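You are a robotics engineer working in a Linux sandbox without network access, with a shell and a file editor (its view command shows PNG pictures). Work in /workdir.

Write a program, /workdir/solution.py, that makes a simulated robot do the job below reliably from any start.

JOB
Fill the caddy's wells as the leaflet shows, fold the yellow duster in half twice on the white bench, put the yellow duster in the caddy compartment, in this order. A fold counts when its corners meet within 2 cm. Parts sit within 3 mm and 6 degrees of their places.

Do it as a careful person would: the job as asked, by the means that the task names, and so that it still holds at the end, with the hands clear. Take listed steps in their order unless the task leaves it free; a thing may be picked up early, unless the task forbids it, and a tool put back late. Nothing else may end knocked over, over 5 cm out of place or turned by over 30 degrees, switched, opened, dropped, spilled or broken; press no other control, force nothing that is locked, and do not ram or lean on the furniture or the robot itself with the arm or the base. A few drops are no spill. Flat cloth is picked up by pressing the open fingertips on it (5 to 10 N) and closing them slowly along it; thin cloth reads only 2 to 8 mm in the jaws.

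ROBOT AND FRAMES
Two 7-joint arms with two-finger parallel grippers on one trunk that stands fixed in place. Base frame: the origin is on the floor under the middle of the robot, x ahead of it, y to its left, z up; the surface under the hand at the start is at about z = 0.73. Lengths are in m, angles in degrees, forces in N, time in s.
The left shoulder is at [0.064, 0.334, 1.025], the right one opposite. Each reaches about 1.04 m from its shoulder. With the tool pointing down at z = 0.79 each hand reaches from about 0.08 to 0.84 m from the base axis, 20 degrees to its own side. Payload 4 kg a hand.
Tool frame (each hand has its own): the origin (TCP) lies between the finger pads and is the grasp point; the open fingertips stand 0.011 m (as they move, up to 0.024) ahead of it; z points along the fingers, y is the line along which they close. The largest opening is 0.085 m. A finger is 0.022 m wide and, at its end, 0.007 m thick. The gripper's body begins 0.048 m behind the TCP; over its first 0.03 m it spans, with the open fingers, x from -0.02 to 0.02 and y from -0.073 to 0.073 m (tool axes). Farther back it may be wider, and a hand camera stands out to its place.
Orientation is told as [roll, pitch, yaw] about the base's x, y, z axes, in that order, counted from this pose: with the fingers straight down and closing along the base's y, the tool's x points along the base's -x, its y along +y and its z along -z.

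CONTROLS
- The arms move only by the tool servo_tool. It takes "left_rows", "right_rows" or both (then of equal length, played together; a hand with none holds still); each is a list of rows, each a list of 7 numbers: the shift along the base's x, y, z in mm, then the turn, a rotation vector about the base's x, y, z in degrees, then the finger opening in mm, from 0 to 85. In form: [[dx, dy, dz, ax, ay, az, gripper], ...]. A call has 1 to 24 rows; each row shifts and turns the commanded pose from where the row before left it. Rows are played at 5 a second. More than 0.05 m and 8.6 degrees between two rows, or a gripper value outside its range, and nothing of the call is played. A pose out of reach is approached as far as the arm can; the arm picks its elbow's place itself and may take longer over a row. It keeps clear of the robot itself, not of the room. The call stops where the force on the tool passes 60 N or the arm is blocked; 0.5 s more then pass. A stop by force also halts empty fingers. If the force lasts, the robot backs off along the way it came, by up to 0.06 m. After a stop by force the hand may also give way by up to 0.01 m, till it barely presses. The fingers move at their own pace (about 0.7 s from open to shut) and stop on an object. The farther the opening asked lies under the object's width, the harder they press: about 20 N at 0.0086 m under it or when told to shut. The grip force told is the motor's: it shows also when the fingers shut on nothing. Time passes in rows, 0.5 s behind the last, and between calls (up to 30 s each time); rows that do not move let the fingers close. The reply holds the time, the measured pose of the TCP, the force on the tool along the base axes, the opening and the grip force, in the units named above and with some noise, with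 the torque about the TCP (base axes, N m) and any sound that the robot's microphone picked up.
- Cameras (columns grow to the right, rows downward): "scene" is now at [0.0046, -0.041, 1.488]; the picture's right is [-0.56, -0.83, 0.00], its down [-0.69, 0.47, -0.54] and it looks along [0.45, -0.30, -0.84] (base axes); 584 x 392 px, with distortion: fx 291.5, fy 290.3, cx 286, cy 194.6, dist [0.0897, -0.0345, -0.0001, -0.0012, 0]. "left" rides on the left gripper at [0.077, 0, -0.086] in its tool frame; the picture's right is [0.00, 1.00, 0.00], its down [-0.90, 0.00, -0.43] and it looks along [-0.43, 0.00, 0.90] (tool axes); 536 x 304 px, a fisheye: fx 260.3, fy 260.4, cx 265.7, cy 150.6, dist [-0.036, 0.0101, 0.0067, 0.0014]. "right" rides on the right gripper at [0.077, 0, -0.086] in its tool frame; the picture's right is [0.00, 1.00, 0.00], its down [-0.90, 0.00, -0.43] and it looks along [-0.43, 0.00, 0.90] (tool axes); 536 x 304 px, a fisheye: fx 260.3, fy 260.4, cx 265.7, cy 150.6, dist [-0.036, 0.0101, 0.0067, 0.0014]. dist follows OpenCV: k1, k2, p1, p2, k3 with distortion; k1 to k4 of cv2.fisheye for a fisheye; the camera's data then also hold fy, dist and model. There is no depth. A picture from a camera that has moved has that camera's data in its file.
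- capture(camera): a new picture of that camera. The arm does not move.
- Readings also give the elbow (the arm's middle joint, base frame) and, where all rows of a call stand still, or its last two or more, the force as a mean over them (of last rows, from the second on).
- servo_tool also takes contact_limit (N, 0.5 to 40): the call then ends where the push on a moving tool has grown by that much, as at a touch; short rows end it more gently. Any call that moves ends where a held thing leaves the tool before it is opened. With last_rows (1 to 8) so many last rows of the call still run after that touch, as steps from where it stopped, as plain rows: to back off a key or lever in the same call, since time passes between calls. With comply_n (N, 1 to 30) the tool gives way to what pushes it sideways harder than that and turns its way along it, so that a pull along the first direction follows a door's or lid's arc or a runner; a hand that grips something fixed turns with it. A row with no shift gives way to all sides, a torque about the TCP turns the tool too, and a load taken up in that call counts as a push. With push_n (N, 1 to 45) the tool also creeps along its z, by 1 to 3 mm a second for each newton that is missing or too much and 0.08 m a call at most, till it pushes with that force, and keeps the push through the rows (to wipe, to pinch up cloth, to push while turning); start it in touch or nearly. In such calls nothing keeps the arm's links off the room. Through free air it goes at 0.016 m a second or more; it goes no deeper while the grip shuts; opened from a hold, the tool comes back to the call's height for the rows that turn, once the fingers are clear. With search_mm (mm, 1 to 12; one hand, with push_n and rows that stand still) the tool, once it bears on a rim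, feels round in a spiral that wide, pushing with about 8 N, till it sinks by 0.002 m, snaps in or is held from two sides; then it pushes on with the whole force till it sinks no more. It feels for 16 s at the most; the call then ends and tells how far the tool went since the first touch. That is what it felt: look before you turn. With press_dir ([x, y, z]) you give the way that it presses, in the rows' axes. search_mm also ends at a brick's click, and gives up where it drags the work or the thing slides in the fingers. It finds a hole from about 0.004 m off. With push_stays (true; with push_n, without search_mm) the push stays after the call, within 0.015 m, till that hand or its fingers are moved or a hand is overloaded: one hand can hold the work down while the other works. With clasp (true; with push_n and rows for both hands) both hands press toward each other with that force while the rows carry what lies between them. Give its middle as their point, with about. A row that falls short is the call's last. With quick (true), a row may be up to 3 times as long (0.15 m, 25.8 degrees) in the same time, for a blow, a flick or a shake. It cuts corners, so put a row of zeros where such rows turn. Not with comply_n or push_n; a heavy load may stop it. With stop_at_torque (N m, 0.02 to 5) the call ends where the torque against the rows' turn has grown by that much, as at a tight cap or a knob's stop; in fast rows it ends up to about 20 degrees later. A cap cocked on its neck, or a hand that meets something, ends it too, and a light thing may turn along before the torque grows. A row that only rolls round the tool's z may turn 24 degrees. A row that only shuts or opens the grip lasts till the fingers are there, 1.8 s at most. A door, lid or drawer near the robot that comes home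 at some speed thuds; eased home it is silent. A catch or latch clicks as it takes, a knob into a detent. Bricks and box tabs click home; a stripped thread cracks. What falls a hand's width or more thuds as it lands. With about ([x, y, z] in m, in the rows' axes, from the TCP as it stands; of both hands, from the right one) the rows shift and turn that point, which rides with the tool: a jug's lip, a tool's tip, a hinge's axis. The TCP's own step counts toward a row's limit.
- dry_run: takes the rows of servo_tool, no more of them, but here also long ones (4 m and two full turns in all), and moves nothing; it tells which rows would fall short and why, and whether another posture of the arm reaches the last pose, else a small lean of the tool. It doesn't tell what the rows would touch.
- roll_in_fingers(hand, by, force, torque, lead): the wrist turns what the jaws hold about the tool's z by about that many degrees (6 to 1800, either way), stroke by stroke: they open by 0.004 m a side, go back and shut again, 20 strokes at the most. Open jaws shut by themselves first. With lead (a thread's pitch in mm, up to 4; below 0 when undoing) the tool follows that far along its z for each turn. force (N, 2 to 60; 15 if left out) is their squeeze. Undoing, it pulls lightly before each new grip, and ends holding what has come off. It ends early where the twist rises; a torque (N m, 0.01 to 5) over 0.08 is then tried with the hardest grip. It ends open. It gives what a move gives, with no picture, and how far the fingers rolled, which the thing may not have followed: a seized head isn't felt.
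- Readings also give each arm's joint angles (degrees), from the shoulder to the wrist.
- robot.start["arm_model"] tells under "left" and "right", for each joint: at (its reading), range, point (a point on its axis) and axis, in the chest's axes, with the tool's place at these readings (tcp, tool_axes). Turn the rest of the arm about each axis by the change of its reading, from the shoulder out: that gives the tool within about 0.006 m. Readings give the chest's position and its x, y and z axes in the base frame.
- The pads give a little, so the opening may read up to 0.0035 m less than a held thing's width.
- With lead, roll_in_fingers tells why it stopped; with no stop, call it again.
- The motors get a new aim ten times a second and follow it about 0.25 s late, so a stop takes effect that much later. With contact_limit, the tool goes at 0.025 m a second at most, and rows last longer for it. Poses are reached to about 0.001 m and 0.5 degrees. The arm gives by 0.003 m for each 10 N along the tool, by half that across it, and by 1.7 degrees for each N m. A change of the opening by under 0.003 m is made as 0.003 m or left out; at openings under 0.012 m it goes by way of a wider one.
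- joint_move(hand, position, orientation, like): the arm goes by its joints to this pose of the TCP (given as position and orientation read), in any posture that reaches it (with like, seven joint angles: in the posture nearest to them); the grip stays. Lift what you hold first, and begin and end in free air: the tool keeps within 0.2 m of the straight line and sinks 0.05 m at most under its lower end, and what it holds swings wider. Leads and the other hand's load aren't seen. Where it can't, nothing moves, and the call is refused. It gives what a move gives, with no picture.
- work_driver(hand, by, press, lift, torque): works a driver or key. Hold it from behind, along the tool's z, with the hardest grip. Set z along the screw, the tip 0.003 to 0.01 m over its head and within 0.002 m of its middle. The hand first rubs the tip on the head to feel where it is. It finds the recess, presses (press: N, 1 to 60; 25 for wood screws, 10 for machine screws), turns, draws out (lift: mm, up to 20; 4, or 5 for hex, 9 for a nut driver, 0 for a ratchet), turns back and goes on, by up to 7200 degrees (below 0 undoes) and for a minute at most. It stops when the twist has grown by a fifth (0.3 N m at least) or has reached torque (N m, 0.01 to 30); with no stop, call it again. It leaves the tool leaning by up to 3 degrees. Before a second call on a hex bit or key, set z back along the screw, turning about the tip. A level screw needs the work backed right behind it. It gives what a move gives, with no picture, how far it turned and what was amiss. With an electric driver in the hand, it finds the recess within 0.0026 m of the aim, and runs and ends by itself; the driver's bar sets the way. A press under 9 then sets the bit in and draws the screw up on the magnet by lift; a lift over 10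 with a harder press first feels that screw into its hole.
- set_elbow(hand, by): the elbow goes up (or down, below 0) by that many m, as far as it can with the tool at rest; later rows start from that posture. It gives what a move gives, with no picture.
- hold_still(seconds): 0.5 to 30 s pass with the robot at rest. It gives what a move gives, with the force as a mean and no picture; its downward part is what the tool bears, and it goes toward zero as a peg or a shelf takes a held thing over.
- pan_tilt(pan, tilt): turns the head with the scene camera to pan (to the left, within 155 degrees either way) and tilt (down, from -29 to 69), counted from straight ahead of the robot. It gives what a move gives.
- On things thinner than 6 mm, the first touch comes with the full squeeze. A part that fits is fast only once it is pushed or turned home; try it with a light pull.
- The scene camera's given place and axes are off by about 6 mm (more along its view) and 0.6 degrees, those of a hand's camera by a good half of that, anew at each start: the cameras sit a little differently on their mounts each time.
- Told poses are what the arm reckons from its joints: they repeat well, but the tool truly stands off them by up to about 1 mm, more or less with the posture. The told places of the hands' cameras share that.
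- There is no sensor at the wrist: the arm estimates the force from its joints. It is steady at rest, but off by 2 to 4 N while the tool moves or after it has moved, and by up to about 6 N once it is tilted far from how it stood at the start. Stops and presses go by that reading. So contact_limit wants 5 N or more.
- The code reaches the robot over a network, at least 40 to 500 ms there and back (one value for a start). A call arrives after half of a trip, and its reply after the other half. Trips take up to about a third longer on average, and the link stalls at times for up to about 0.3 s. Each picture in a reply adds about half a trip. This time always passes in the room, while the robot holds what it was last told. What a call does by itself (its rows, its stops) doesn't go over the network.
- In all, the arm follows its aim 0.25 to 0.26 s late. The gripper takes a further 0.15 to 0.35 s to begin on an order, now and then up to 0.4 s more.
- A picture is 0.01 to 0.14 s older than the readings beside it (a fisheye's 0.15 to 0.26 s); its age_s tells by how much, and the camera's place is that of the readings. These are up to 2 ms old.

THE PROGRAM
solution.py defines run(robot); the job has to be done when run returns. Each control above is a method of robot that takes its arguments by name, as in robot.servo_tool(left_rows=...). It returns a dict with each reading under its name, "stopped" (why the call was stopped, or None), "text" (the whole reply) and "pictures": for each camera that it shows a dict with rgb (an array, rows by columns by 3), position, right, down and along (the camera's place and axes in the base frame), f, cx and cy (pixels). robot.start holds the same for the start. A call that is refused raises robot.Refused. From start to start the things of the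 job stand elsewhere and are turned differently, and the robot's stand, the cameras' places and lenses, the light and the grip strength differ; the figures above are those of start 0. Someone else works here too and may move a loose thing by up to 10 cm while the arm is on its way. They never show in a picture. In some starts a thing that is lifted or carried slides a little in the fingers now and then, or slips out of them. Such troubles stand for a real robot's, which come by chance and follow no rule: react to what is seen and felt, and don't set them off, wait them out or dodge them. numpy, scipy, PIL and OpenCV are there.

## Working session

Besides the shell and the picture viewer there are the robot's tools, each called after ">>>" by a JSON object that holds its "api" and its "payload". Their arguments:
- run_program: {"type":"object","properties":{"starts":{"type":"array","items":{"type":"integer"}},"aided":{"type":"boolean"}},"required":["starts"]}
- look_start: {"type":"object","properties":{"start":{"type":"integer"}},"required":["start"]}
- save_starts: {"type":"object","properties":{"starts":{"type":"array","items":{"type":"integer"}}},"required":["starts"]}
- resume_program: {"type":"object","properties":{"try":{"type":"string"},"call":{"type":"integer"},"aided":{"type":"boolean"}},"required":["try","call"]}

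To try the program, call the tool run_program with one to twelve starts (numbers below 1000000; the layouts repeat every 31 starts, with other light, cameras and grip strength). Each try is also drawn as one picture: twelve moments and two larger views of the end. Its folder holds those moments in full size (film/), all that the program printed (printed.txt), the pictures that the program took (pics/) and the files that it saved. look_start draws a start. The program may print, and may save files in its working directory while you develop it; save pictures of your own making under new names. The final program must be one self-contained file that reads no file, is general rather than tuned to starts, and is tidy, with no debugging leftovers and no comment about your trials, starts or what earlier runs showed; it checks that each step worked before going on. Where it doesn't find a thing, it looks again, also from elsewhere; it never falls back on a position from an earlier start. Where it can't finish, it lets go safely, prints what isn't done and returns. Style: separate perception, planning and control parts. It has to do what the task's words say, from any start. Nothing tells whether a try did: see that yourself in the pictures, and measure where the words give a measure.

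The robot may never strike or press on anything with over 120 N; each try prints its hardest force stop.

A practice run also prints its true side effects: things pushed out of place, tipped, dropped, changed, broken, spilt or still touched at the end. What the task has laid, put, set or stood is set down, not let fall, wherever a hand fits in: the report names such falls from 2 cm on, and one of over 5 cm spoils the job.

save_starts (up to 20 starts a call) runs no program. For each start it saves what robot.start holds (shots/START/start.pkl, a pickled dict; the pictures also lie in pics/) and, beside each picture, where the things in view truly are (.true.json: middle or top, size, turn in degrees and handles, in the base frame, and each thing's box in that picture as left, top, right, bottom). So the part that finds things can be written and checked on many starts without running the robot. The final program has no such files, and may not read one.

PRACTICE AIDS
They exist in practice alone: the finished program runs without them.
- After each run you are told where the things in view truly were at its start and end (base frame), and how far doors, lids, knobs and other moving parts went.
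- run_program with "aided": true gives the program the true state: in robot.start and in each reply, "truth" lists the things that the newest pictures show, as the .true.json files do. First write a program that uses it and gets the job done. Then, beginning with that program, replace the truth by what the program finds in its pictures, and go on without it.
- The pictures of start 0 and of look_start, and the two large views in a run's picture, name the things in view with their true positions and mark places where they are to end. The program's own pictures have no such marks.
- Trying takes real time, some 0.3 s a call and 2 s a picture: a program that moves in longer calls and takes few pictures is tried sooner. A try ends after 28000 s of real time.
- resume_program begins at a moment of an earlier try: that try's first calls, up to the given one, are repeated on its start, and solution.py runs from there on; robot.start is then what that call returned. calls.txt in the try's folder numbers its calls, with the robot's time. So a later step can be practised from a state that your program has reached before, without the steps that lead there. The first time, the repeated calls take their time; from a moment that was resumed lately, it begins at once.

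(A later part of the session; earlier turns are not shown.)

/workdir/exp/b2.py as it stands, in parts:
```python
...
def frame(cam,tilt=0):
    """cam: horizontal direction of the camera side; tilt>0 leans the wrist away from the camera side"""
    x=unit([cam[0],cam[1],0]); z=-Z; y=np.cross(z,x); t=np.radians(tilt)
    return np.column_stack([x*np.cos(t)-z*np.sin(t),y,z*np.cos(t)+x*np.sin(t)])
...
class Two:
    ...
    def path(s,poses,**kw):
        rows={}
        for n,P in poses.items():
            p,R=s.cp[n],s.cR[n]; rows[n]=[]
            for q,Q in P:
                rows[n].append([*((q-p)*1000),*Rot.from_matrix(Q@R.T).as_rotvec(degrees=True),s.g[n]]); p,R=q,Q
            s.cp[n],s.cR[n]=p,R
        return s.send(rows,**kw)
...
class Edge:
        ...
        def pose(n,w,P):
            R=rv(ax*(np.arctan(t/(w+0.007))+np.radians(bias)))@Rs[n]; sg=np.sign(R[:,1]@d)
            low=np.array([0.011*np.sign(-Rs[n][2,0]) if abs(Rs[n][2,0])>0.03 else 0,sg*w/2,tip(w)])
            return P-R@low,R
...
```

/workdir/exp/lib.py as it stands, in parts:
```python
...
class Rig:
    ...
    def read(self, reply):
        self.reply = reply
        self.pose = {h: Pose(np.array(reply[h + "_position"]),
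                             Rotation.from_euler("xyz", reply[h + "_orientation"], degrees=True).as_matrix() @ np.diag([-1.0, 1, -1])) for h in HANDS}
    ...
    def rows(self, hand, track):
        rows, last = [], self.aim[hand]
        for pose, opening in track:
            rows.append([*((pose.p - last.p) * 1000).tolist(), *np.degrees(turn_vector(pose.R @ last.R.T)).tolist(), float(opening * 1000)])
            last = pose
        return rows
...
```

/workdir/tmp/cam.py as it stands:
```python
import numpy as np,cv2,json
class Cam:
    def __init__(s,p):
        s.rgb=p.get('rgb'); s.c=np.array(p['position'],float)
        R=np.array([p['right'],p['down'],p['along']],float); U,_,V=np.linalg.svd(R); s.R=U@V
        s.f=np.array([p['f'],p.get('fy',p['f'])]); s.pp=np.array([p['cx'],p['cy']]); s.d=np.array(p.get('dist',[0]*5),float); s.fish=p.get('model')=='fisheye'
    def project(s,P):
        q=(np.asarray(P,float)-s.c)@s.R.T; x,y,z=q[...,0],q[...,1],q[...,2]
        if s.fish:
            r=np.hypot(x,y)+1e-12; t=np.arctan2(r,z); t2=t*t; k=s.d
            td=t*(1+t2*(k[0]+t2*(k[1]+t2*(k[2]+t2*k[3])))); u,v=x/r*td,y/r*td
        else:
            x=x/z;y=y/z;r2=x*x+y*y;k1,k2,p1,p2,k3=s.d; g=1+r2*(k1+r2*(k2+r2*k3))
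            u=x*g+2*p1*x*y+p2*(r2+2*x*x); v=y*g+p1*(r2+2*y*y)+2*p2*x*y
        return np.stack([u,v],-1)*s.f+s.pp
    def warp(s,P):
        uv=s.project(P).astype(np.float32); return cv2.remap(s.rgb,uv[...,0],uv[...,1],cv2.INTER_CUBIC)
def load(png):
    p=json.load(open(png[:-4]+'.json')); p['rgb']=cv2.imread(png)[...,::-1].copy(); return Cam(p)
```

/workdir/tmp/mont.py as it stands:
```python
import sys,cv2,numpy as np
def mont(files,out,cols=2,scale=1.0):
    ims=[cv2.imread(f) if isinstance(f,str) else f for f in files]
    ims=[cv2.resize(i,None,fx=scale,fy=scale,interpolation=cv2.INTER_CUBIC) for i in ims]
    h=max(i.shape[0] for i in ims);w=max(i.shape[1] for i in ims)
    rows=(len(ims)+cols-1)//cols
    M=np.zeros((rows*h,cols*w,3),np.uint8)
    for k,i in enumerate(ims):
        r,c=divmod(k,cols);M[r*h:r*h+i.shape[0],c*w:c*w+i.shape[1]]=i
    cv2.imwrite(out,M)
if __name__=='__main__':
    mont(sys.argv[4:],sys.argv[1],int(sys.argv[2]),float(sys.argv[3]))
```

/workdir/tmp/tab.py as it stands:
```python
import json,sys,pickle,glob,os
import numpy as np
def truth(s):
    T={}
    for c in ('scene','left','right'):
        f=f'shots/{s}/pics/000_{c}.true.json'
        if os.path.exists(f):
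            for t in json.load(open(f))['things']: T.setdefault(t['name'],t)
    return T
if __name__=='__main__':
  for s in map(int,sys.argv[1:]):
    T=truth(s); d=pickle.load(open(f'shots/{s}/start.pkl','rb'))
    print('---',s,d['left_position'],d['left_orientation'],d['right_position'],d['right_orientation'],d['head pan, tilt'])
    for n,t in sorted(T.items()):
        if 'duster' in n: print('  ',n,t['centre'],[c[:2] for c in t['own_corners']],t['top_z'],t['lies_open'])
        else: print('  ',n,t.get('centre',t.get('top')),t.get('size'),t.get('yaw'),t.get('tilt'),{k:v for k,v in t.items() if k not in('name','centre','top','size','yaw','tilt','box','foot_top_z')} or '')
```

View /workdir/tmp/m.png

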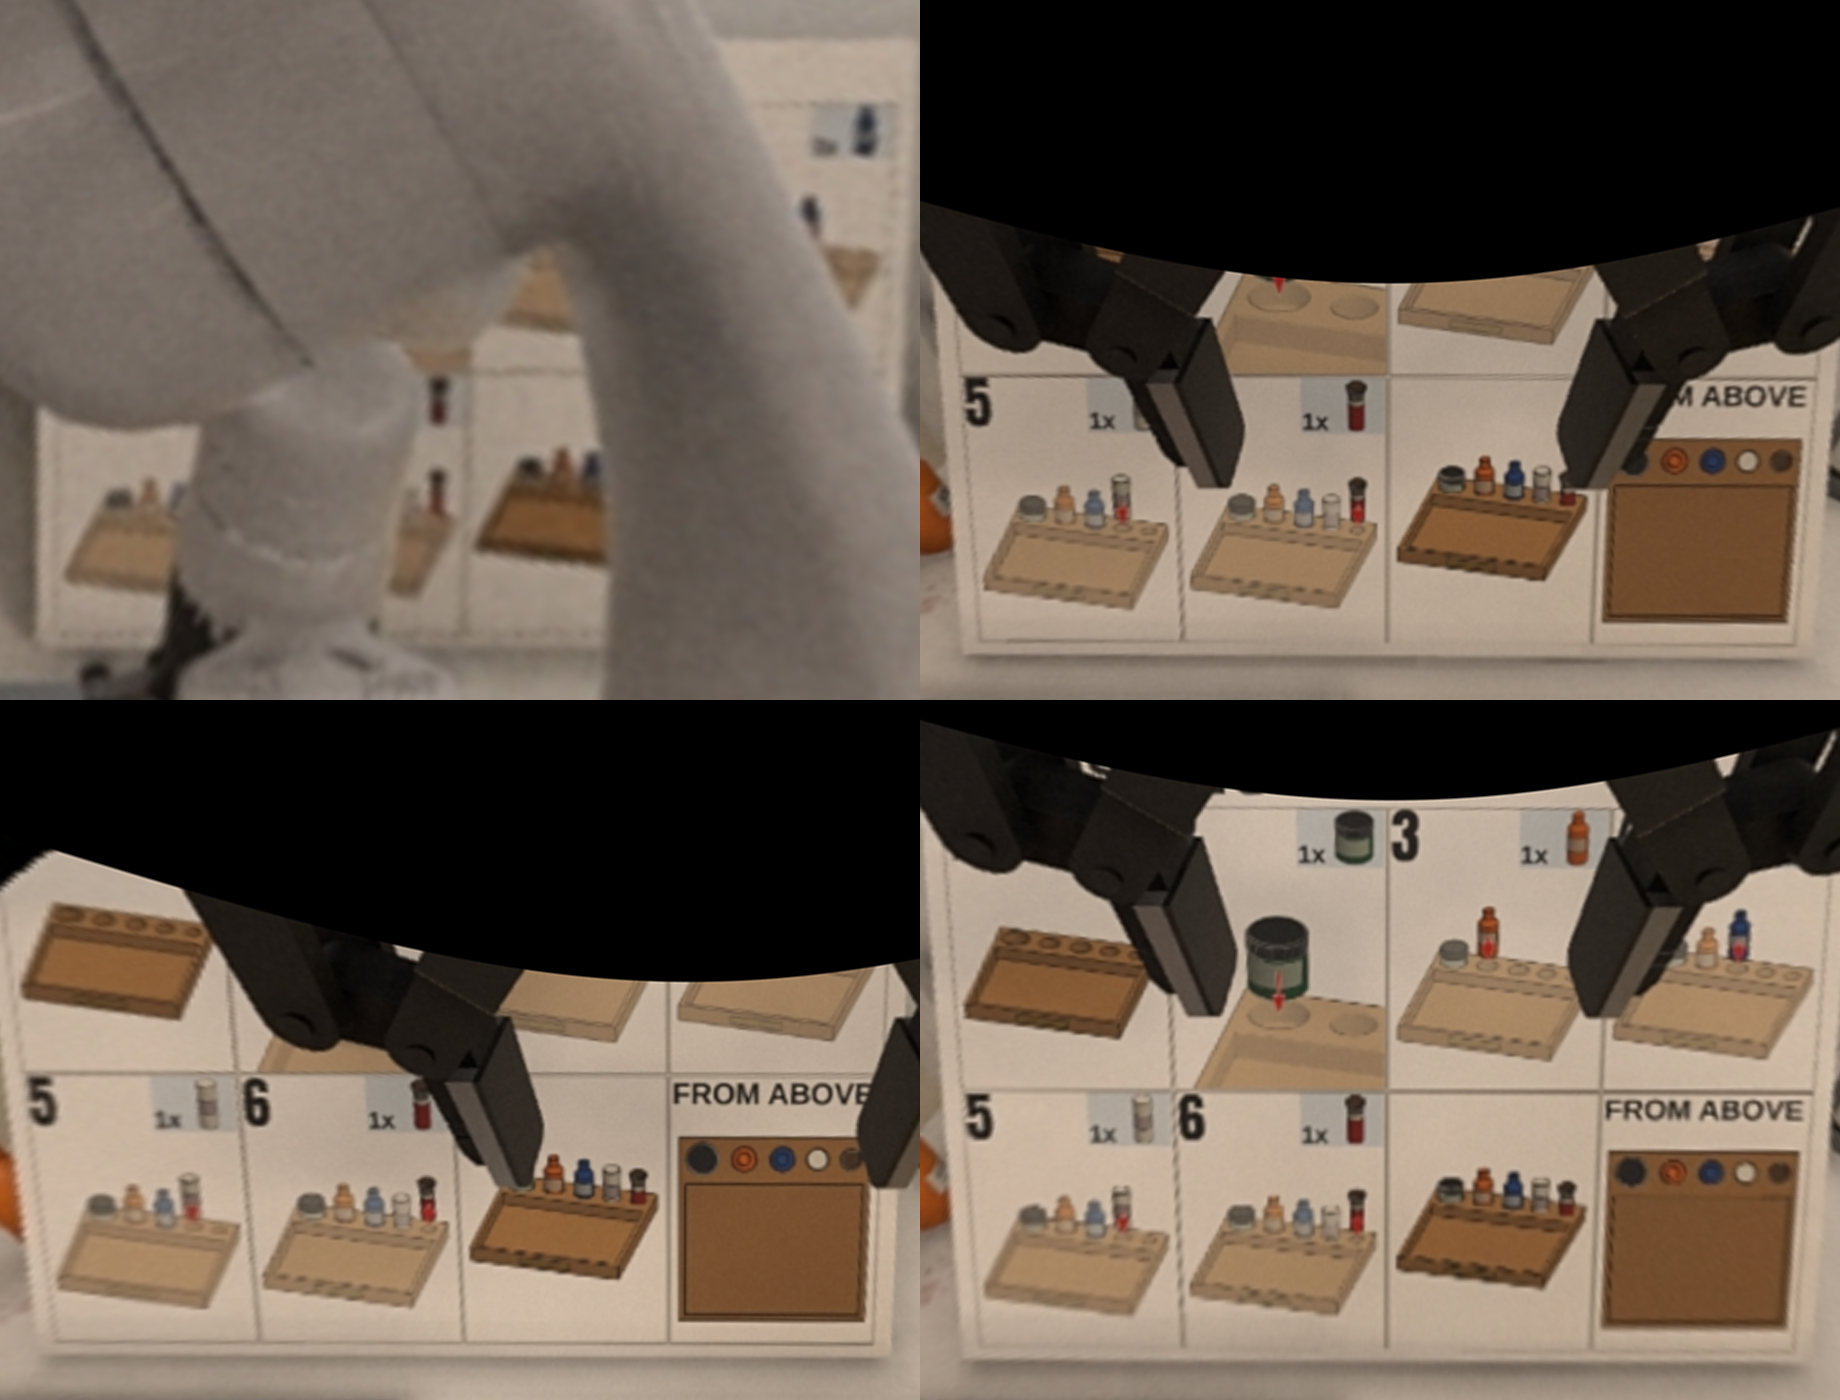

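```bash
cd /workdir
cat > src/10_geometry.py <<'E'
# --------------------------------------------------------------------------------------
# Geometry
# --------------------------------------------------------------------------------------

UP = np.array([0.0, 0.0, 1.0])
Pose = namedtuple("Pose", "p R")


def unit(v):
    v = np.asarray(v, float)
    return v / np.maximum(np.linalg.norm(v, axis=-1, keepdims=True), 1e-12)


def length(v):
    return np.linalg.norm(v, axis=-1)


def level(point, height=0.0):
    """The same place at another height."""
    point = np.asarray(point, float)
    return np.concatenate([point[..., :2], np.full(point.shape[:-1] + (1,), height)], axis=-1)


def wrap(angle):
    return (angle + np.pi) % (2 * np.pi) - np.pi


def heading(v):
    return np.arctan2(v[1], v[0])


def along(angle):
    return np.stack([np.cos(angle), np.sin(angle), np.zeros_like(angle)], axis=-1)


def turn(vector):
    return Rotation.from_rotvec(vector).as_matrix()


def turn_vector(R):
    return Rotation.from_matrix(R).as_rotvec()


def upright(x, y, z, yaw):
    return Pose(np.array([x, y, z], float), turn(UP * yaw))


def place(frame, local):
    """Points of a frame, told in the frame that it stands in."""
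    return frame.p + np.asarray(local, float) @ frame.R.T


def local_to(frame, points):
    return (np.asarray(points, float) - frame.p) @ frame.R


def compose(outer, inner):
    return Pose(place(outer, inner.p), outer.R @ inner.R)


def inverse(frame):
    return Pose(-frame.p @ frame.R, frame.R.T)


def moved(pose, by):
    return Pose(pose.p + by, pose.R)


def lattice(*axes):
    """All points of a grid, the first axis running down the rows."""
    return np.stack(np.meshgrid(*map(np.atleast_1d, axes), indexing="ij"), axis=-1).squeeze()


def circle(centre, radius, count):
    """Points and tangents of a level circle, anticlockwise from above."""
    spokes = along(np.linspace(0, 2 * np.pi, count, endpoint=False))
    return centre + radius * spokes, np.cross(UP, spokes)


def segment(start, end, count):
    start, end = np.asarray(start, float), np.asarray(end, float)
    shares = (np.arange(count)[:, None] + 0.5) / count
    return start + shares * (end - start), np.tile(unit(end - start), (count, 1))


def polygon(corners, count):
    return joined(segment(a, b, count) for a, b in zip(corners, np.roll(corners, -1, axis=0)))


def rectangle(x_range, y_range, z=0.0):
    (x0, x1), (y0, y1) = x_range, y_range
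    return np.array([[x0, y0, z], [x1, y0, z], [x1, y1, z], [x0, y1, z]])


def joined(curves):
    return tuple(np.concatenate(column) for column in zip(*curves))
E
cat > src/00_head.py <<'E'
"""Fill the caddy's wells as the leaflet shows, fold the duster twice and stow it."""

import copy
from collections import namedtuple

import cv2
import numpy as np
from scipy import ndimage, optimize
from scipy.spatial.transform import Rotation
E
cat > tmp/fing.py <<'E'
import sys; sys.path.insert(0,'tmp')
from cam import *; from mont import mont
import glob
out=[]
for f in ['runs/004_start0/pics/054_right.png','runs/004_start0/pics/024_right.png']+sorted(glob.glob('runs/020_start8/pics/*_right.png'))[1:5]:
    out.append(f); print(f)
mont(out,'tmp/m.png',2,1.7)
E
python3 tmp/fing.py
```

```text
runs/004_start0/pics/054_right.png
runs/004_start0/pics/024_right.png
runs/020_start8/pics/018_right.png
runs/020_start8/pics/030_right.png
runs/020_start8/pics/049_right.png
runs/020_start8/pics/052_right.png
```

View /workdir/tmp/m.png

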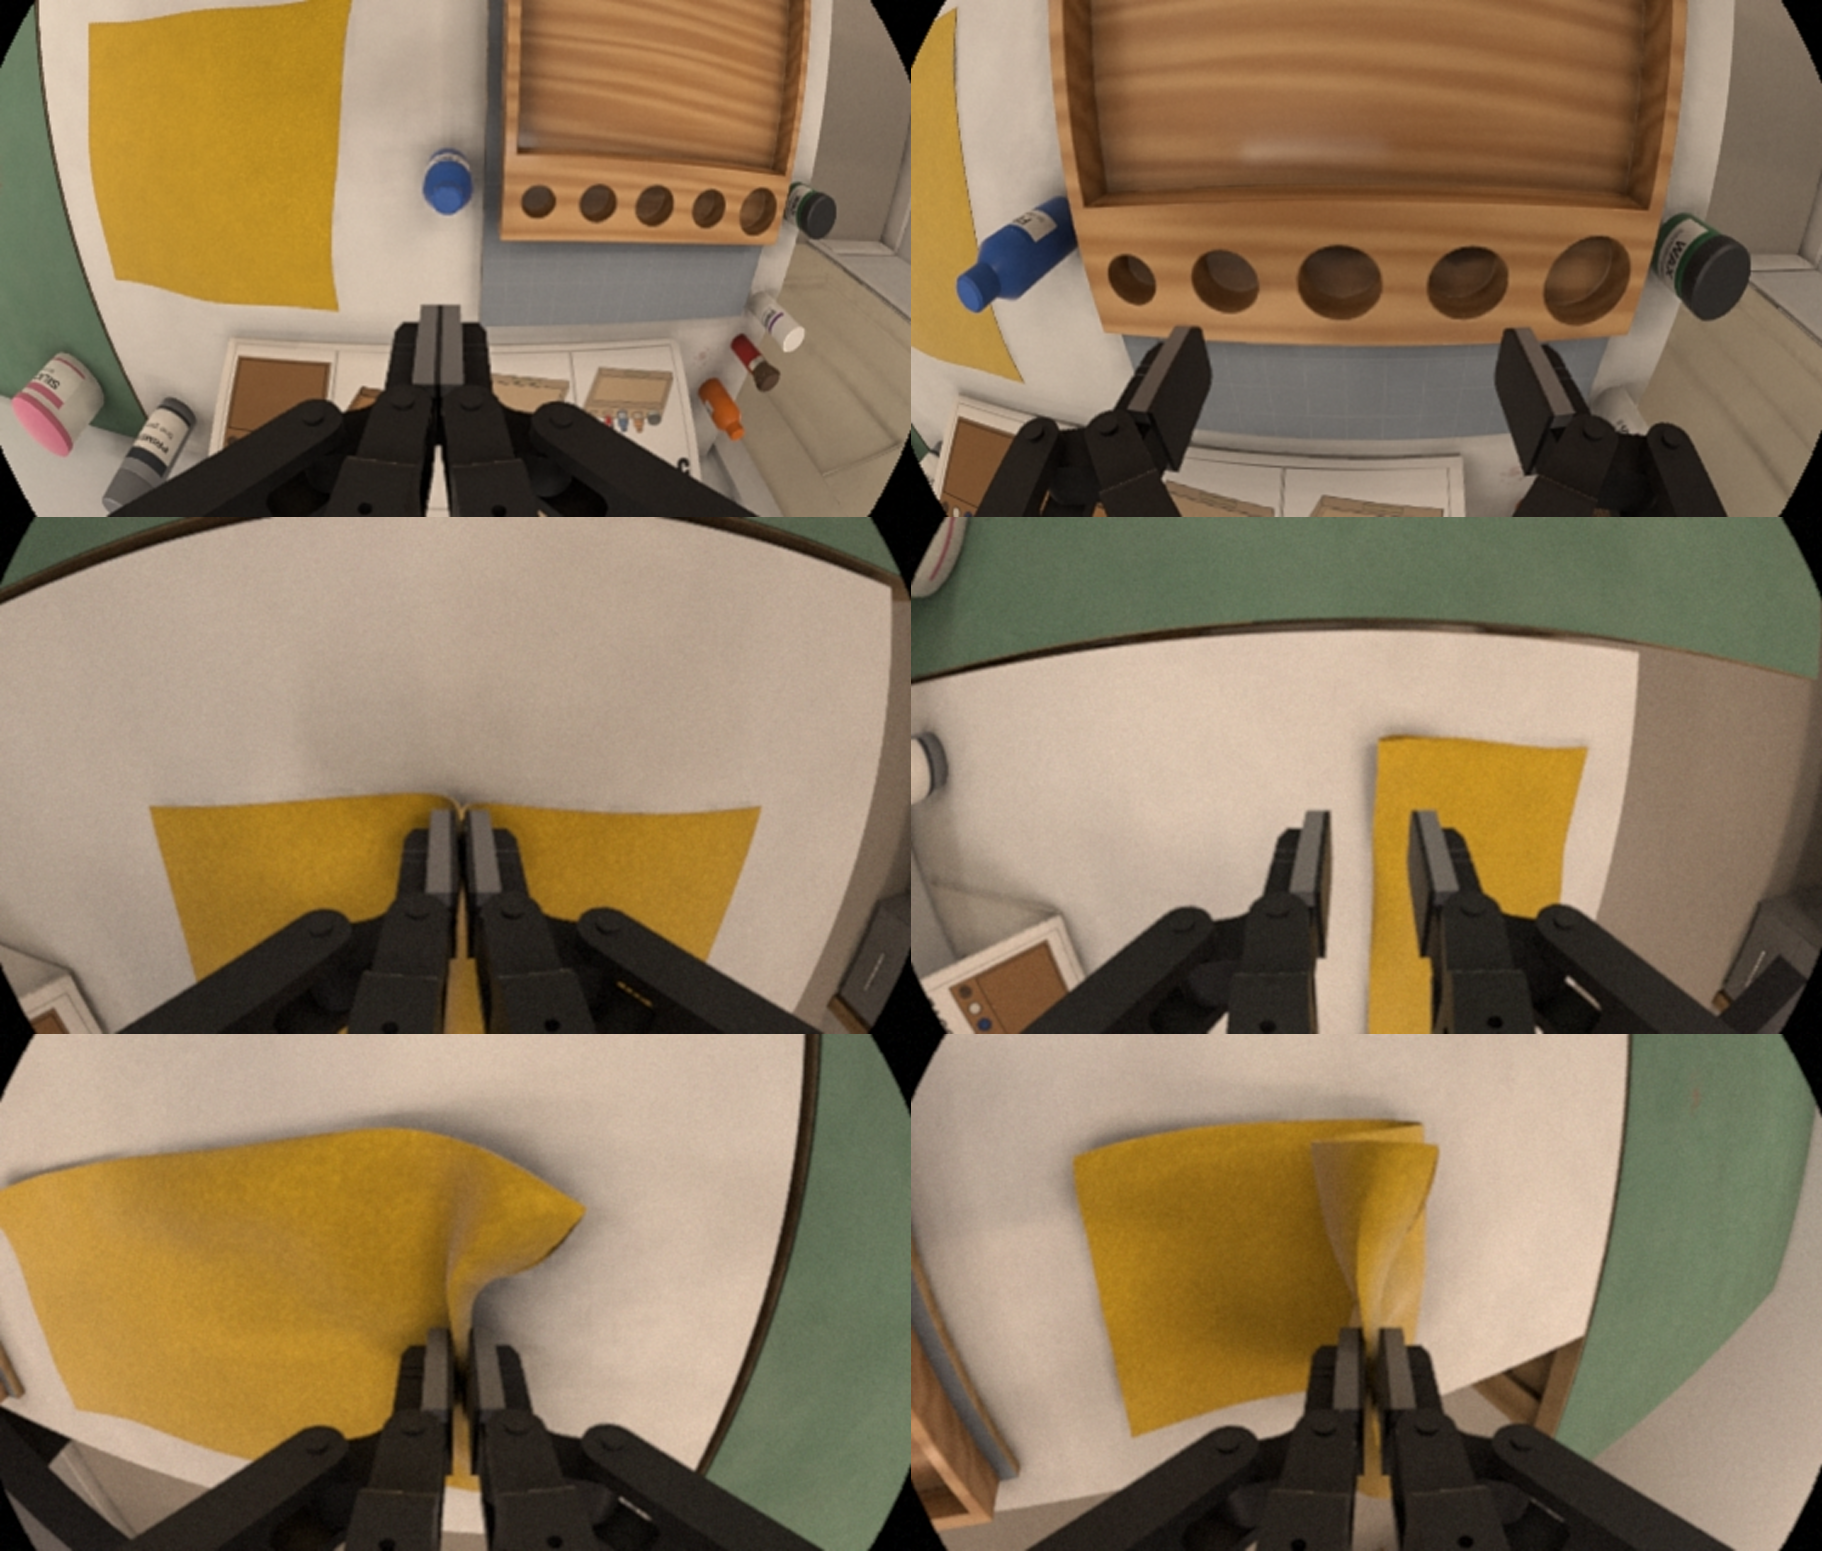

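```bash
cd /workdir && cat > src/20_hand.py <<'E'
# --------------------------------------------------------------------------------------
# The robot's shape and reach
# --------------------------------------------------------------------------------------

HANDS = ("left", "right")
OTHER = {"left": "right", "right": "left"}
SHOULDER = {"left": np.array([0.06, 0.33, 1.025]), "right": np.array([0.06, -0.33, 1.025])}
WRIST_BACK = 0.31
STRETCH = (0.28, 0.703)
ROLL_LIMIT = np.radians(158)
WIDE_OPEN = 0.085
FINGER_HALF_WIDTH = 0.011
FINGER_THICKNESS = 0.007


def fingertip(opening):
    """How far the fingertips stand ahead of the TCP."""
    return np.sqrt(0.0575 ** 2 - (opening / 2 - 0.0057) ** 2) - 0.033


def hand_links(opening):
    """The hand as four-sided prisms in the tool frame, each as two faces of four corners."""
    y, z = opening / 2, fingertip(opening)
    swing = np.arcsin((y - 0.0057) / 0.0575)
    ky, kz = 0.0306 + 0.0317 * np.sin(swing + 1.0), -0.0835 + 0.0317 * np.cos(swing + 1.0)
    finger = [
        (0.011, [(y, z), (y + 0.007, z), (y + 0.007, z - 0.04), (y, z - 0.04)]),
        (0.008, [(y, z - 0.006), (y + 0.012, z - 0.006), (y + 0.017, z - 0.04), (y, z - 0.04)]),
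        (0.014, [(y + 0.002, z - 0.038), (y + 0.029, z - 0.043), (y + 0.029, z - 0.058), (y + 0.002, z - 0.058)]),
        (0.014, [(y + 0.020, z - 0.055), (y + 0.031, z - 0.046), (ky + 0.008, kz + 0.003), (ky - 0.006, kz - 0.006)]),
        (0.020, [(y + 0.001, z - 0.039), (y + 0.014, z - 0.042), (0.024, -0.080), (0.005, -0.074)]),
    ]
    links = [[[(x, side * v, w) for v, w in section] for x in (-half, half)]
             for half, section in finger for side in (-1, 1)]
    blocks = [((-0.038, 0.038), 0.043, -0.066), ((0.03, 0.105), 0.027, -0.06)]
    links += [[rectangle(xs, (-half, half), w) for w in (front, -0.13)] for xs, half, front in blocks]
    return np.array(links)


@functools.lru_cache(maxsize=None)
def hand_skin(opening):
    """Points on the hand and the wrist, close enough together that no part fits between them."""
    points = [circle(UP * z, 0.048, 18)[0] for z in np.arange(-0.13, -0.37, -0.03)]
    for one, other in hand_links(opening):
        for k in range(4):
            for a, b in ((one[k], one[k - 1]), (other[k], other[k - 1]), (one[k], other[k]), (one[k], other[k - 1])):
                points.append(np.linspace(a, b, int(length(b - a) / 0.011) + 2))
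    return np.unique(np.concatenate(points).round(4), axis=0)


def tool_frame(side, tilt=0.0):
    """Fingers down with the camera toward `side`; a positive tilt (degrees) points them that way too."""
    x, tilt = unit(level(side)), np.radians(tilt)
    return np.column_stack([x * np.cos(tilt) + UP * np.sin(tilt), np.cross(x, UP),
                            x * np.sin(tilt) - UP * np.cos(tilt)])


def swing_and_twist(R):
    """The turn that leans the tool out of the vertical, and the heading of its camera."""
    axis = np.cross(-UP, R[:, 2])
    swing = unit(axis) * np.arctan2(length(axis), -R[2, 2])
    return swing, heading(turn(-swing) @ R[:, 0])


def shoulder_to_wrist(hand, pose):
    return pose.p - WRIST_BACK * pose.R[:, 2] - SHOULDER[hand]


def wrist_roll(hand, pose):
    return wrap(swing_and_twist(pose.R)[1] - heading(shoulder_to_wrist(hand, pose)))


def in_reach(hand, pose):
    return STRETCH[0] <= length(shoulder_to_wrist(hand, pose)) <= STRETCH[1]


def can_take(hand, pose):
    return in_reach(hand, pose) and abs(wrist_roll(hand, pose)) < ROLL_LIMIT


def leaned_into_reach(hand, point, R, local=(0.0, 0.0, 0.0)):
    """The pose that puts a point of the tool on `point`, leaning from R no more than the reach asks."""
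    pose = Pose(point - R @ local, R)
    arm = shoulder_to_wrist(hand, pose)
    axis = unit(np.cross(R[:, 2], arm)) * (1 if length(arm) > STRETCH[1] else -1)
    for lean in np.radians(np.arange(0.5, 60, 0.5)):
        if in_reach(hand, pose):
            break
        leaned = turn(axis * lean) @ R
        pose = Pose(point - leaned @ local, leaned)
    return pose
E
sed -i 's/^import copy/import copy\nimport functools/' src/00_head.py
cat > src/40_view.py <<'E'
# --------------------------------------------------------------------------------------
# Perception: pictures and edges
# --------------------------------------------------------------------------------------

class View:
    """A white-balanced picture with its camera. Pixels that show the hand are not valid."""

    def __init__(self, picture, tool=None, opening=0.0, mount=(0.0,) * 6):
        u, _, v = np.linalg.svd(np.array([picture["right"], picture["down"], picture["along"]], float).T)
        self.told = Pose(np.array(picture["position"], float), u @ v)
        self.focal = np.array([picture["f"], picture.get("fy", picture["f"])])
        self.centre = np.array([picture["cx"], picture["cy"]])
        self.distortion = np.array(picture.get("dist", (0.0,) * 5), float)
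        self.fisheye = picture.get("model") == "fisheye"
        self.tool, self.opening = tool, opening
        self.camera = self.mounted(mount).camera
        rgb = np.asarray(picture["rgb"], np.float32)
        self.valid = self._valid_pixels(rgb)
        self.colour = rgb / self._white(rgb)

    def _valid_pixels(self, rgb):
        valid = (cv2.blur(rgb.max(axis=2), (3, 3)) > 6).astype(np.uint8)
        if self.tool is not None:
            for link in hand_links(self.opening)[:-2]:
                faces = [polygon(face, 12)[0] for face in link] + [link.reshape(-1, 3)]
                pixels = self.project(place(self.tool, np.concatenate(faces)))
                cv2.fillConvexPoly(valid, cv2.convexHull(np.round(pixels).astype(np.int32)), 0)
        return cv2.erode(valid, np.ones((7, 7), np.uint8), borderValue=0).astype(np.float32)

    def _white(self, rgb):
        pixels = cv2.blur(rgb, (5, 5))[self.valid > 0][::7]
        darkest = pixels.min(axis=1)
        low, high = np.percentile(darkest, [96, 99.5])
        return np.median(pixels[(darkest >= low) & (darkest <= high)], axis=0)

    def mounted(self, mount):
        """The same picture, with the camera shifted and turned on its mount by these six values."""
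        view = copy.copy(self)
        view.camera = compose(self.told, Pose(np.array(mount[:3]), turn(mount[3:])))
        return view

    def project(self, points):
        x, y, z = np.moveaxis(local_to(self.camera, points), -1, 0)
        if self.fisheye:
            radius = np.hypot(x, y) + 1e-12
            angle = np.arctan2(radius, z)
            gain = angle * np.polyval([*self.distortion[3::-1], 1.0], angle ** 2) / radius
            return np.stack([x * gain, y * gain], axis=-1) * self.focal + self.centre
        depth = np.maximum(z, 0.4 * np.hypot(x, y) + 1e-6)
        x, y = x / depth, y / depth
        k1, k2, p1, p2, k3 = self.distortion
        square = x * x + y * y
        gain = np.polyval([k3, k2, k1, 1.0], np.minimum(square, 1.8))
        bent = [x * gain + 2 * p1 * x * y + p2 * (square + 2 * x * x),
                y * gain + 2 * p2 * x * y + p1 * (square + 2 * y * y)]
        return np.stack(bent, axis=-1) * self.focal + self.centre

    def at(self, image, pixels):
        """An image of this view, read between its pixels."""
        rows = pixels.astype(np.float32).reshape(len(pixels), -1, 2)
        values = cv2.remap(image, rows, None, cv2.INTER_LINEAR)
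        return values.reshape(pixels.shape[:-1] + image.shape[2:])

    def sample(self, image, points):
        """An image of this view at points of the room, and whether the view shows them."""
        pixels = self.project(points)
        return self.at(image, pixels), self.at(self.valid, pixels) > 0.99


Outline = namedtuple("Outline", "view points tangents change")
Fit = namedtuple("Fit", "values share scatter")


def placed_outline(view, frame, curve, change=None):
    """A curve of a thing, with the inside on its left as seen; `change` is the colour step outward."""
    return Outline(view, place(frame, curve[0]), curve[1] @ frame.R.T, change)


def find_edges(outline, reach):
    """For each point of an outline: the edge nearby, the way across it and how clear it is."""
    view = outline.view
    pixels = view.project(outline.points)
    forward = unit(view.project(outline.points + 1e-4 * outline.tangents) - pixels)
    outward = np.column_stack([-forward[:, 1], forward[:, 0]])
    offsets = np.arange(-reach - 1.5, reach + 1.51, 0.5)
    spots = (pixels[:, None, None] + offsets[:, None, None] * outward[:, None, None]
             + np.array([-1.0, 0.0, 1.0])[:, None] * forward[:, None, None])
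    profile = view.at(view.colour, spots).mean(axis=2)
    slope = ndimage.gaussian_filter1d(profile, 1.2, axis=1, order=1, mode="nearest") * 2
    slope = length(slope) if outline.change is None else slope @ unit(outline.change)
    slope = slope[:, 2:-2] * (view.at(view.valid, spots[:, 2:-2, 1]) > 0.99)
    offsets = offsets[2:-2]
    before, here, after = slope[:, :-2], slope[:, 1:-1], slope[:, 2:]
    peaks = (here > before) & (here >= after) & (before != 0) & (after != 0)
    best = np.argmax(peaks * here * np.exp(-0.5 * (offsets[1:-1] / reach) ** 2), axis=1)
    before, here, after, peak = (a[np.arange(len(best)), best] for a in (before, here, after, peaks))
    offset = offsets[1:-1][best] + 0.25 * (after - before) / np.maximum(2 * here - before - after, 1e-6) * peak
    clarity = np.clip((here * peak - 0.008) / 0.04, 0, 1)
    return pixels + offset[:, None] * outward, outward, clarity, view.at(view.valid, pixels) > 0.99


def fit_outlines(model, guess, spread, reaches=(6, 3, 2, 2)):
    """The values, about `spread` from the guess, for which the model's outlines lie on edges."""
    guess, spread = np.array(guess, float), np.array(spread, float)
    values = guess.copy()
    for reach in reaches:
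        edges, outward, clarity, shown = joined(find_edges(outline, reach) for outline in model(values))

        def misses(trial):
            pixels = np.concatenate([outline.view.project(outline.points) for outline in model(trial)])
            return np.sum((pixels - edges) * outward, axis=1)

        miss = misses(values)
        slopes = np.column_stack([(misses(values + step) - miss) * 100 for step in np.diag(spread / 100)])
        step = np.zeros(len(values))
        for _ in range(6):
            weighted = slopes.T * clarity / (1 + ((miss + slopes @ step) / (0.25 * reach)) ** 2) ** 2
            step = -np.linalg.solve(weighted @ slopes + np.eye(len(step)), weighted @ miss + (values - guess) / spread)
        values += step * spread
        miss += slopes @ step
    hits = (abs(miss) < 1.0) & (clarity > 0.1)
    return Fit(values, hits.sum() / max(shown.sum(), 20), np.sqrt(np.sum(miss[hits] ** 2) / max(hits.sum(), 1)))
E
cat > tmp/dev.py <<'E'
import sys,glob,json,pickle,os
sys.path.insert(0,'/workdir/tmp')
from mont import mont
import tab
for _f in sorted(glob.glob('/workdir/src/*.py')): exec(compile(open(_f).read(),_f,'exec'))
np.set_printoptions(precision=4,suppress=True,linewidth=200)
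CAM_IN_TOOL=Pose(np.array([0.077,0,-0.086]),np.array([[0,1,0],[-0.9028,0,-0.43],[-0.43,0,0.9028]]).T)
def loadv(png,opening=0.085,mount=(0,)*6):
    p=json.load(open(png[:-4]+'.json')); p['rgb']=cv2.imread(png)[...,::-1].copy()
    v=View(p)
    if 'scene' in png: return v
    return View(p,compose(v.told,inverse(CAM_IN_TOOL)),opening,mount)
def show(v,S=2,mask=False):
    im=np.clip(v.colour[...,::-1]*220,0,255).astype(np.uint8)
    if mask: im[...,2]=np.where(v.valid>0,im[...,2],160)
    return cv2.resize(im,None,fx=S,fy=S,interpolation=cv2.INTER_CUBIC)
def dots(im,px,S=2,c=(0,255,0),r=1):
    for p in np.reshape(px,(-1,2)):
        if np.all(abs(p)<5000): cv2.circle(im,tuple(np.round(((p+0.5)*S-0.5)*16).astype(int)),int(r*16),c,-1,cv2.LINE_AA,4)
    return im
E
cat > tmp/t.py <<'E'
from dev import *
out=[]
for f,w in [('runs/004_start0/pics/054_right.png',0),('runs/004_start0/pics/024_right.png',0.085),('runs/020_start8/pics/030_right.png',0.022),('runs/004_start0/pics/046_right.png',0.03)]:
    v=loadv(f,w); im=show(v,1.7,True); dots(im,v.project(place(v.tool,hand_skin(w))),1.7); out.append(im)
mont(out,'tmp/m.png',2,1); print(len(hand_skin(0.04)))
d=pickle.load(open('shots/0/start.pkl','rb')); p=d['pictures']['left']; print({k:v for k,v in p.items() if k!='rgb'}, d['left_position'],d['left_orientation'])
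E
python3 tmp/t.py
```

```text
824
{'position': array([ 0.2992, -0.0075,  1.1679]), 'right': array([-0.0011,  1.    , -0.0011]), 'down': array([0.9019, 0.0015, 0.4319]), 'along': array([ 0.4319, -0.0005, -0.902 ]), 'f': 260.3, 'cx': 265.7, 'cy': 150.6, 'fy': 260.4, 'dist': array([-0.036 ,  0.0101,  0.0067,  0.0014]), 'model': 'fisheye', 'age_s': 0.212} [0.3762, -0.008, 1.0818] [-0.1, -0.1, 0.1]
```

View /workdir/tmp/m.png

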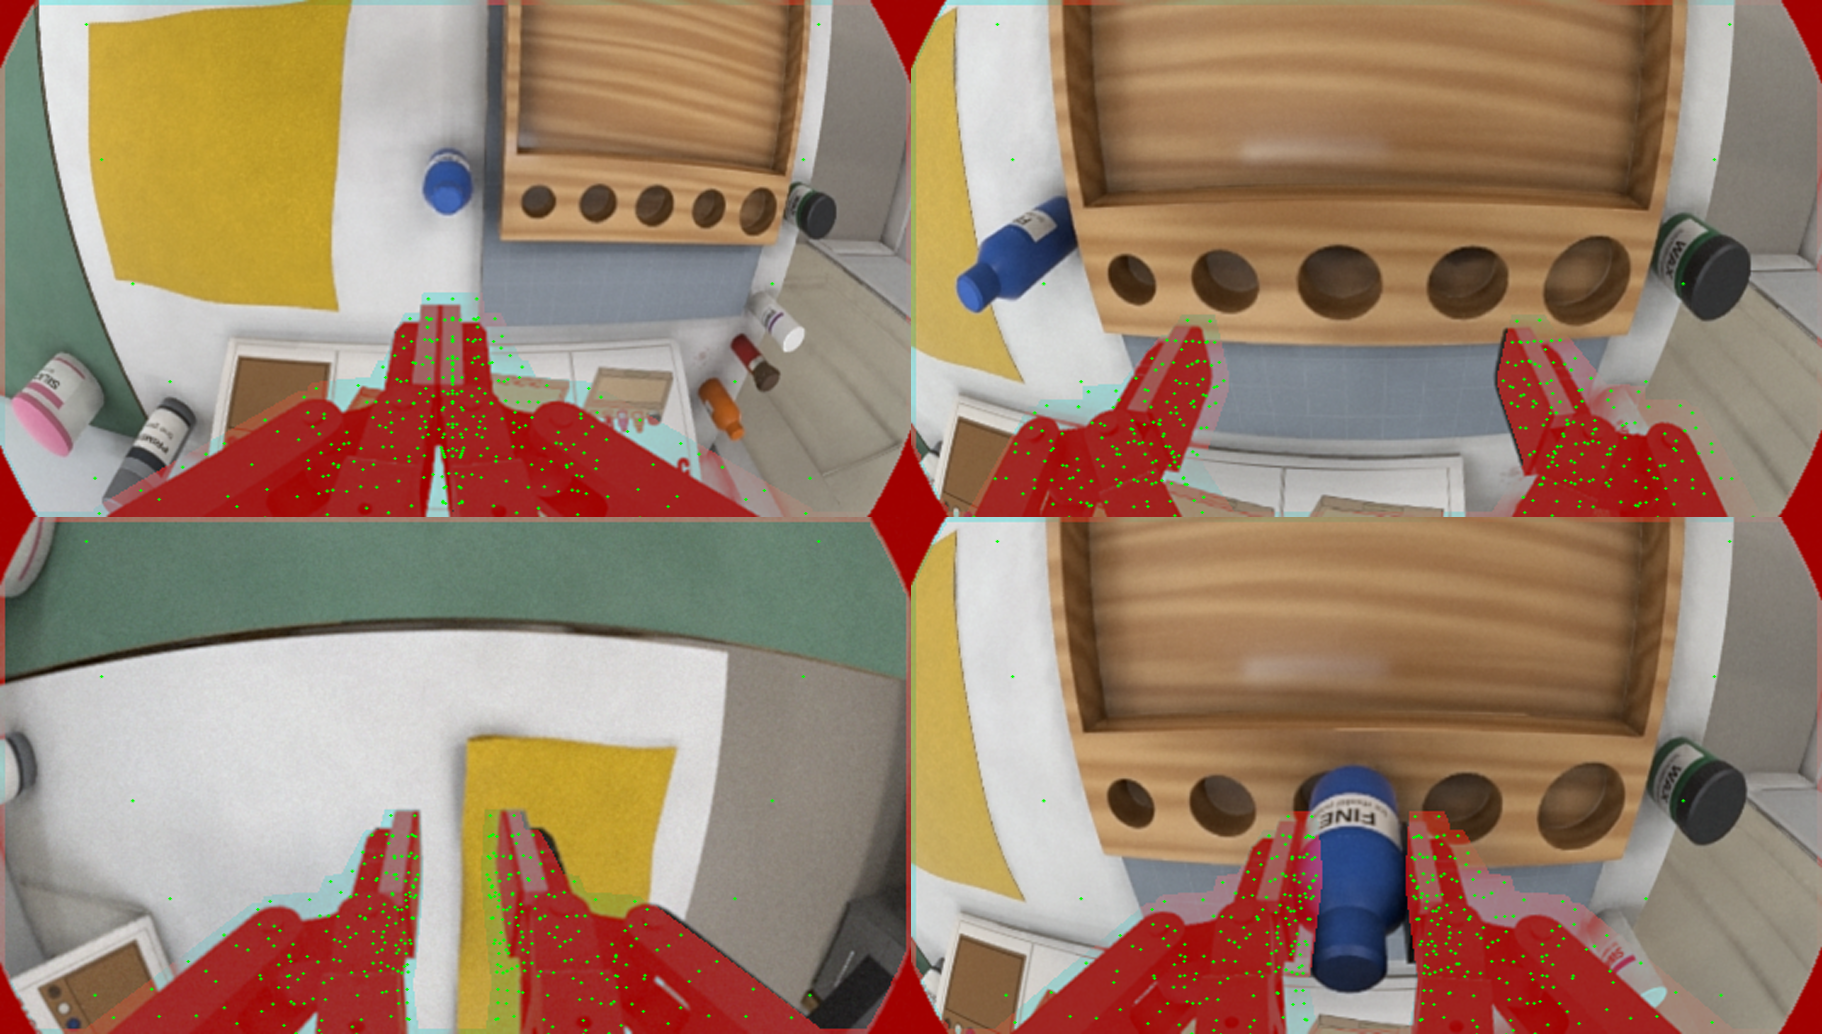

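```bash
cd /workdir && cat > tmp/ba.py <<'E'
from dev import *
V=[loadv(f'runs/004_start0/pics/{n:03d}_right.png',w) for n,w in [(3,.085),(21,.085),(24,.085),(26,.085),(28,.085),(30,.085),(34,.085),(37,.085),(54,0)]]
for v in V: print(v.tool.p, np.degrees(swing_and_twist(v.tool.R)[1]), np.degrees(length(swing_and_twist(v.tool.R)[0])))
G0=np.array([.092,.092,.092,.092,.092, .090,.038,-.010,-.054,-.096, .02075,.01575,.01575,.01375,.01175, -.12,.12,-.12,.12, -.111,.063,-.111,.111])
def curves(G):
    wells=joined(circle([G[i],G[5+i],0],G[10+i],40) for i in range(5))
    return wells,polygon(rectangle(G[15:17],G[17:19]),40),polygon(rectangle(G[19:21],G[21:23]),30)
def model(x):
    F=upright(*x[:4]); out=[]
    for k,v in enumerate(V):
        v=v.mounted(x[4:10]); w,o,i=curves(x[10:33])
        out+=[placed_outline(v,F,w,np.array([1,.7,.4])),placed_outline(v,F,o),placed_outline(v,F,i,np.array([1,.7,.4]))]
    return out
x=np.r_[.359,-.197,.765,0,np.zeros(6),G0]
sp=np.r_[.002,.002,.001,.01,[.003]*3,[.006]*3,[.0002]*23]
f=fit_outlines(model,x,sp,(8,6,4)); print(f)
sp=np.r_[.002,.002,.001,.01,[.003]*3,[.006]*3,[.002]*23]
f=fit_outlines(model,f.values,sp,(4,3,2,2,2)); print(f); print(f.values[10:]*1000)
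out=[]; O=model(f.values)
for k,v in enumerate(V):
    im=show(v,2)
    for o in O[3*k:3*k+3]:
        e,n,c,s=find_edges(o,2); px=o.view.project(o.points); m=np.sum((px-e)*n,1)
        dots(im,px[(abs(m)<.5)&(c>.1)],2); dots(im,px[((abs(m)>=.5)|(c<=.1))&s],2,(0,0,255))
    out.append(im)
mont([out[i] for i in (1,2,4,5)],'tmp/m.png',2,0.85)
E
time python3 tmp/ba.py
```

```text
[ 0.3598 -0.3507  1.0289] -179.98872441308131 0.10071835890871397
[ 0.4492 -0.1998  0.8993] -179.99713529213147 0.34090836325758234
[ 0.4497 -0.2016  0.819 ] 179.97745373899772 0.06352249303064388
[ 0.3992 -0.2011  0.8991] -179.98663256166068 0.2509693265643966
[ 0.5498 -0.1203  0.8995] -109.9574245456127 0.25339193686209444
[ 0.5504 -0.1206  0.8289] -110.01161208368362 0.19450159989585067
[ 0.4379 -0.3532  0.899 ] -179.97435617855058 0.3993658092000849
[ 0.4381 -0.3531  0.8291] -179.97039640479085 0.2794719628592531
[ 0.4378 -0.353   0.9497] -179.89198153408665 0.20558995034021274
Fit(values=array([ 0.3591, -0.1965,  0.7648,  0.0083,  0.0045, -0.0003, -0.0012, -0.0083,  0.0014, -0.0095,  0.0923,  0.0924,  0.0923,  0.0922,  0.0921,  0.09  ,  0.0381, -0.0099, -0.0539, -0.0959,  0.0206,
        0.0156,  0.0156,  0.0136,  0.0116, -0.1197,  0.1202, -0.1196,  0.1197, -0.111 ,  0.0612, -0.1117,  0.1113]), share=np.float64(0.8106212424849699), scatter=np.float64(0.4328779537797621))
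Fit(values=array([ 0.3593, -0.1967,  0.7649,  0.0072,  0.0045, -0.0005, -0.0011, -0.0096,  0.0006, -0.0104,  0.0922,  0.0924,  0.0924,  0.0923,  0.0923,  0.09  ,  0.0382, -0.0097, -0.0537, -0.0957,  0.0205,
        0.0156,  0.0157,  0.0136,  0.0116, -0.119 ,  0.1203, -0.1195,  0.119 , -0.111 ,  0.0605, -0.112 ,  0.1112]), share=np.float64(0.8114152202937249), scatter=np.float64(0.3988108734624009))
[  92.1817   92.3609   92.3805   92.3198   92.2781   90.0167   38.1814   -9.657   -53.7008  -95.7039   20.4942   15.5614   15.6689   13.6441   11.6342 -118.9897  120.2911 -119.4797  118.9905
 -111.0291   60.4723 -112.0371  111.1551]
real	0m2.161s
user	0m3.103s
sys	0m0.084s
```

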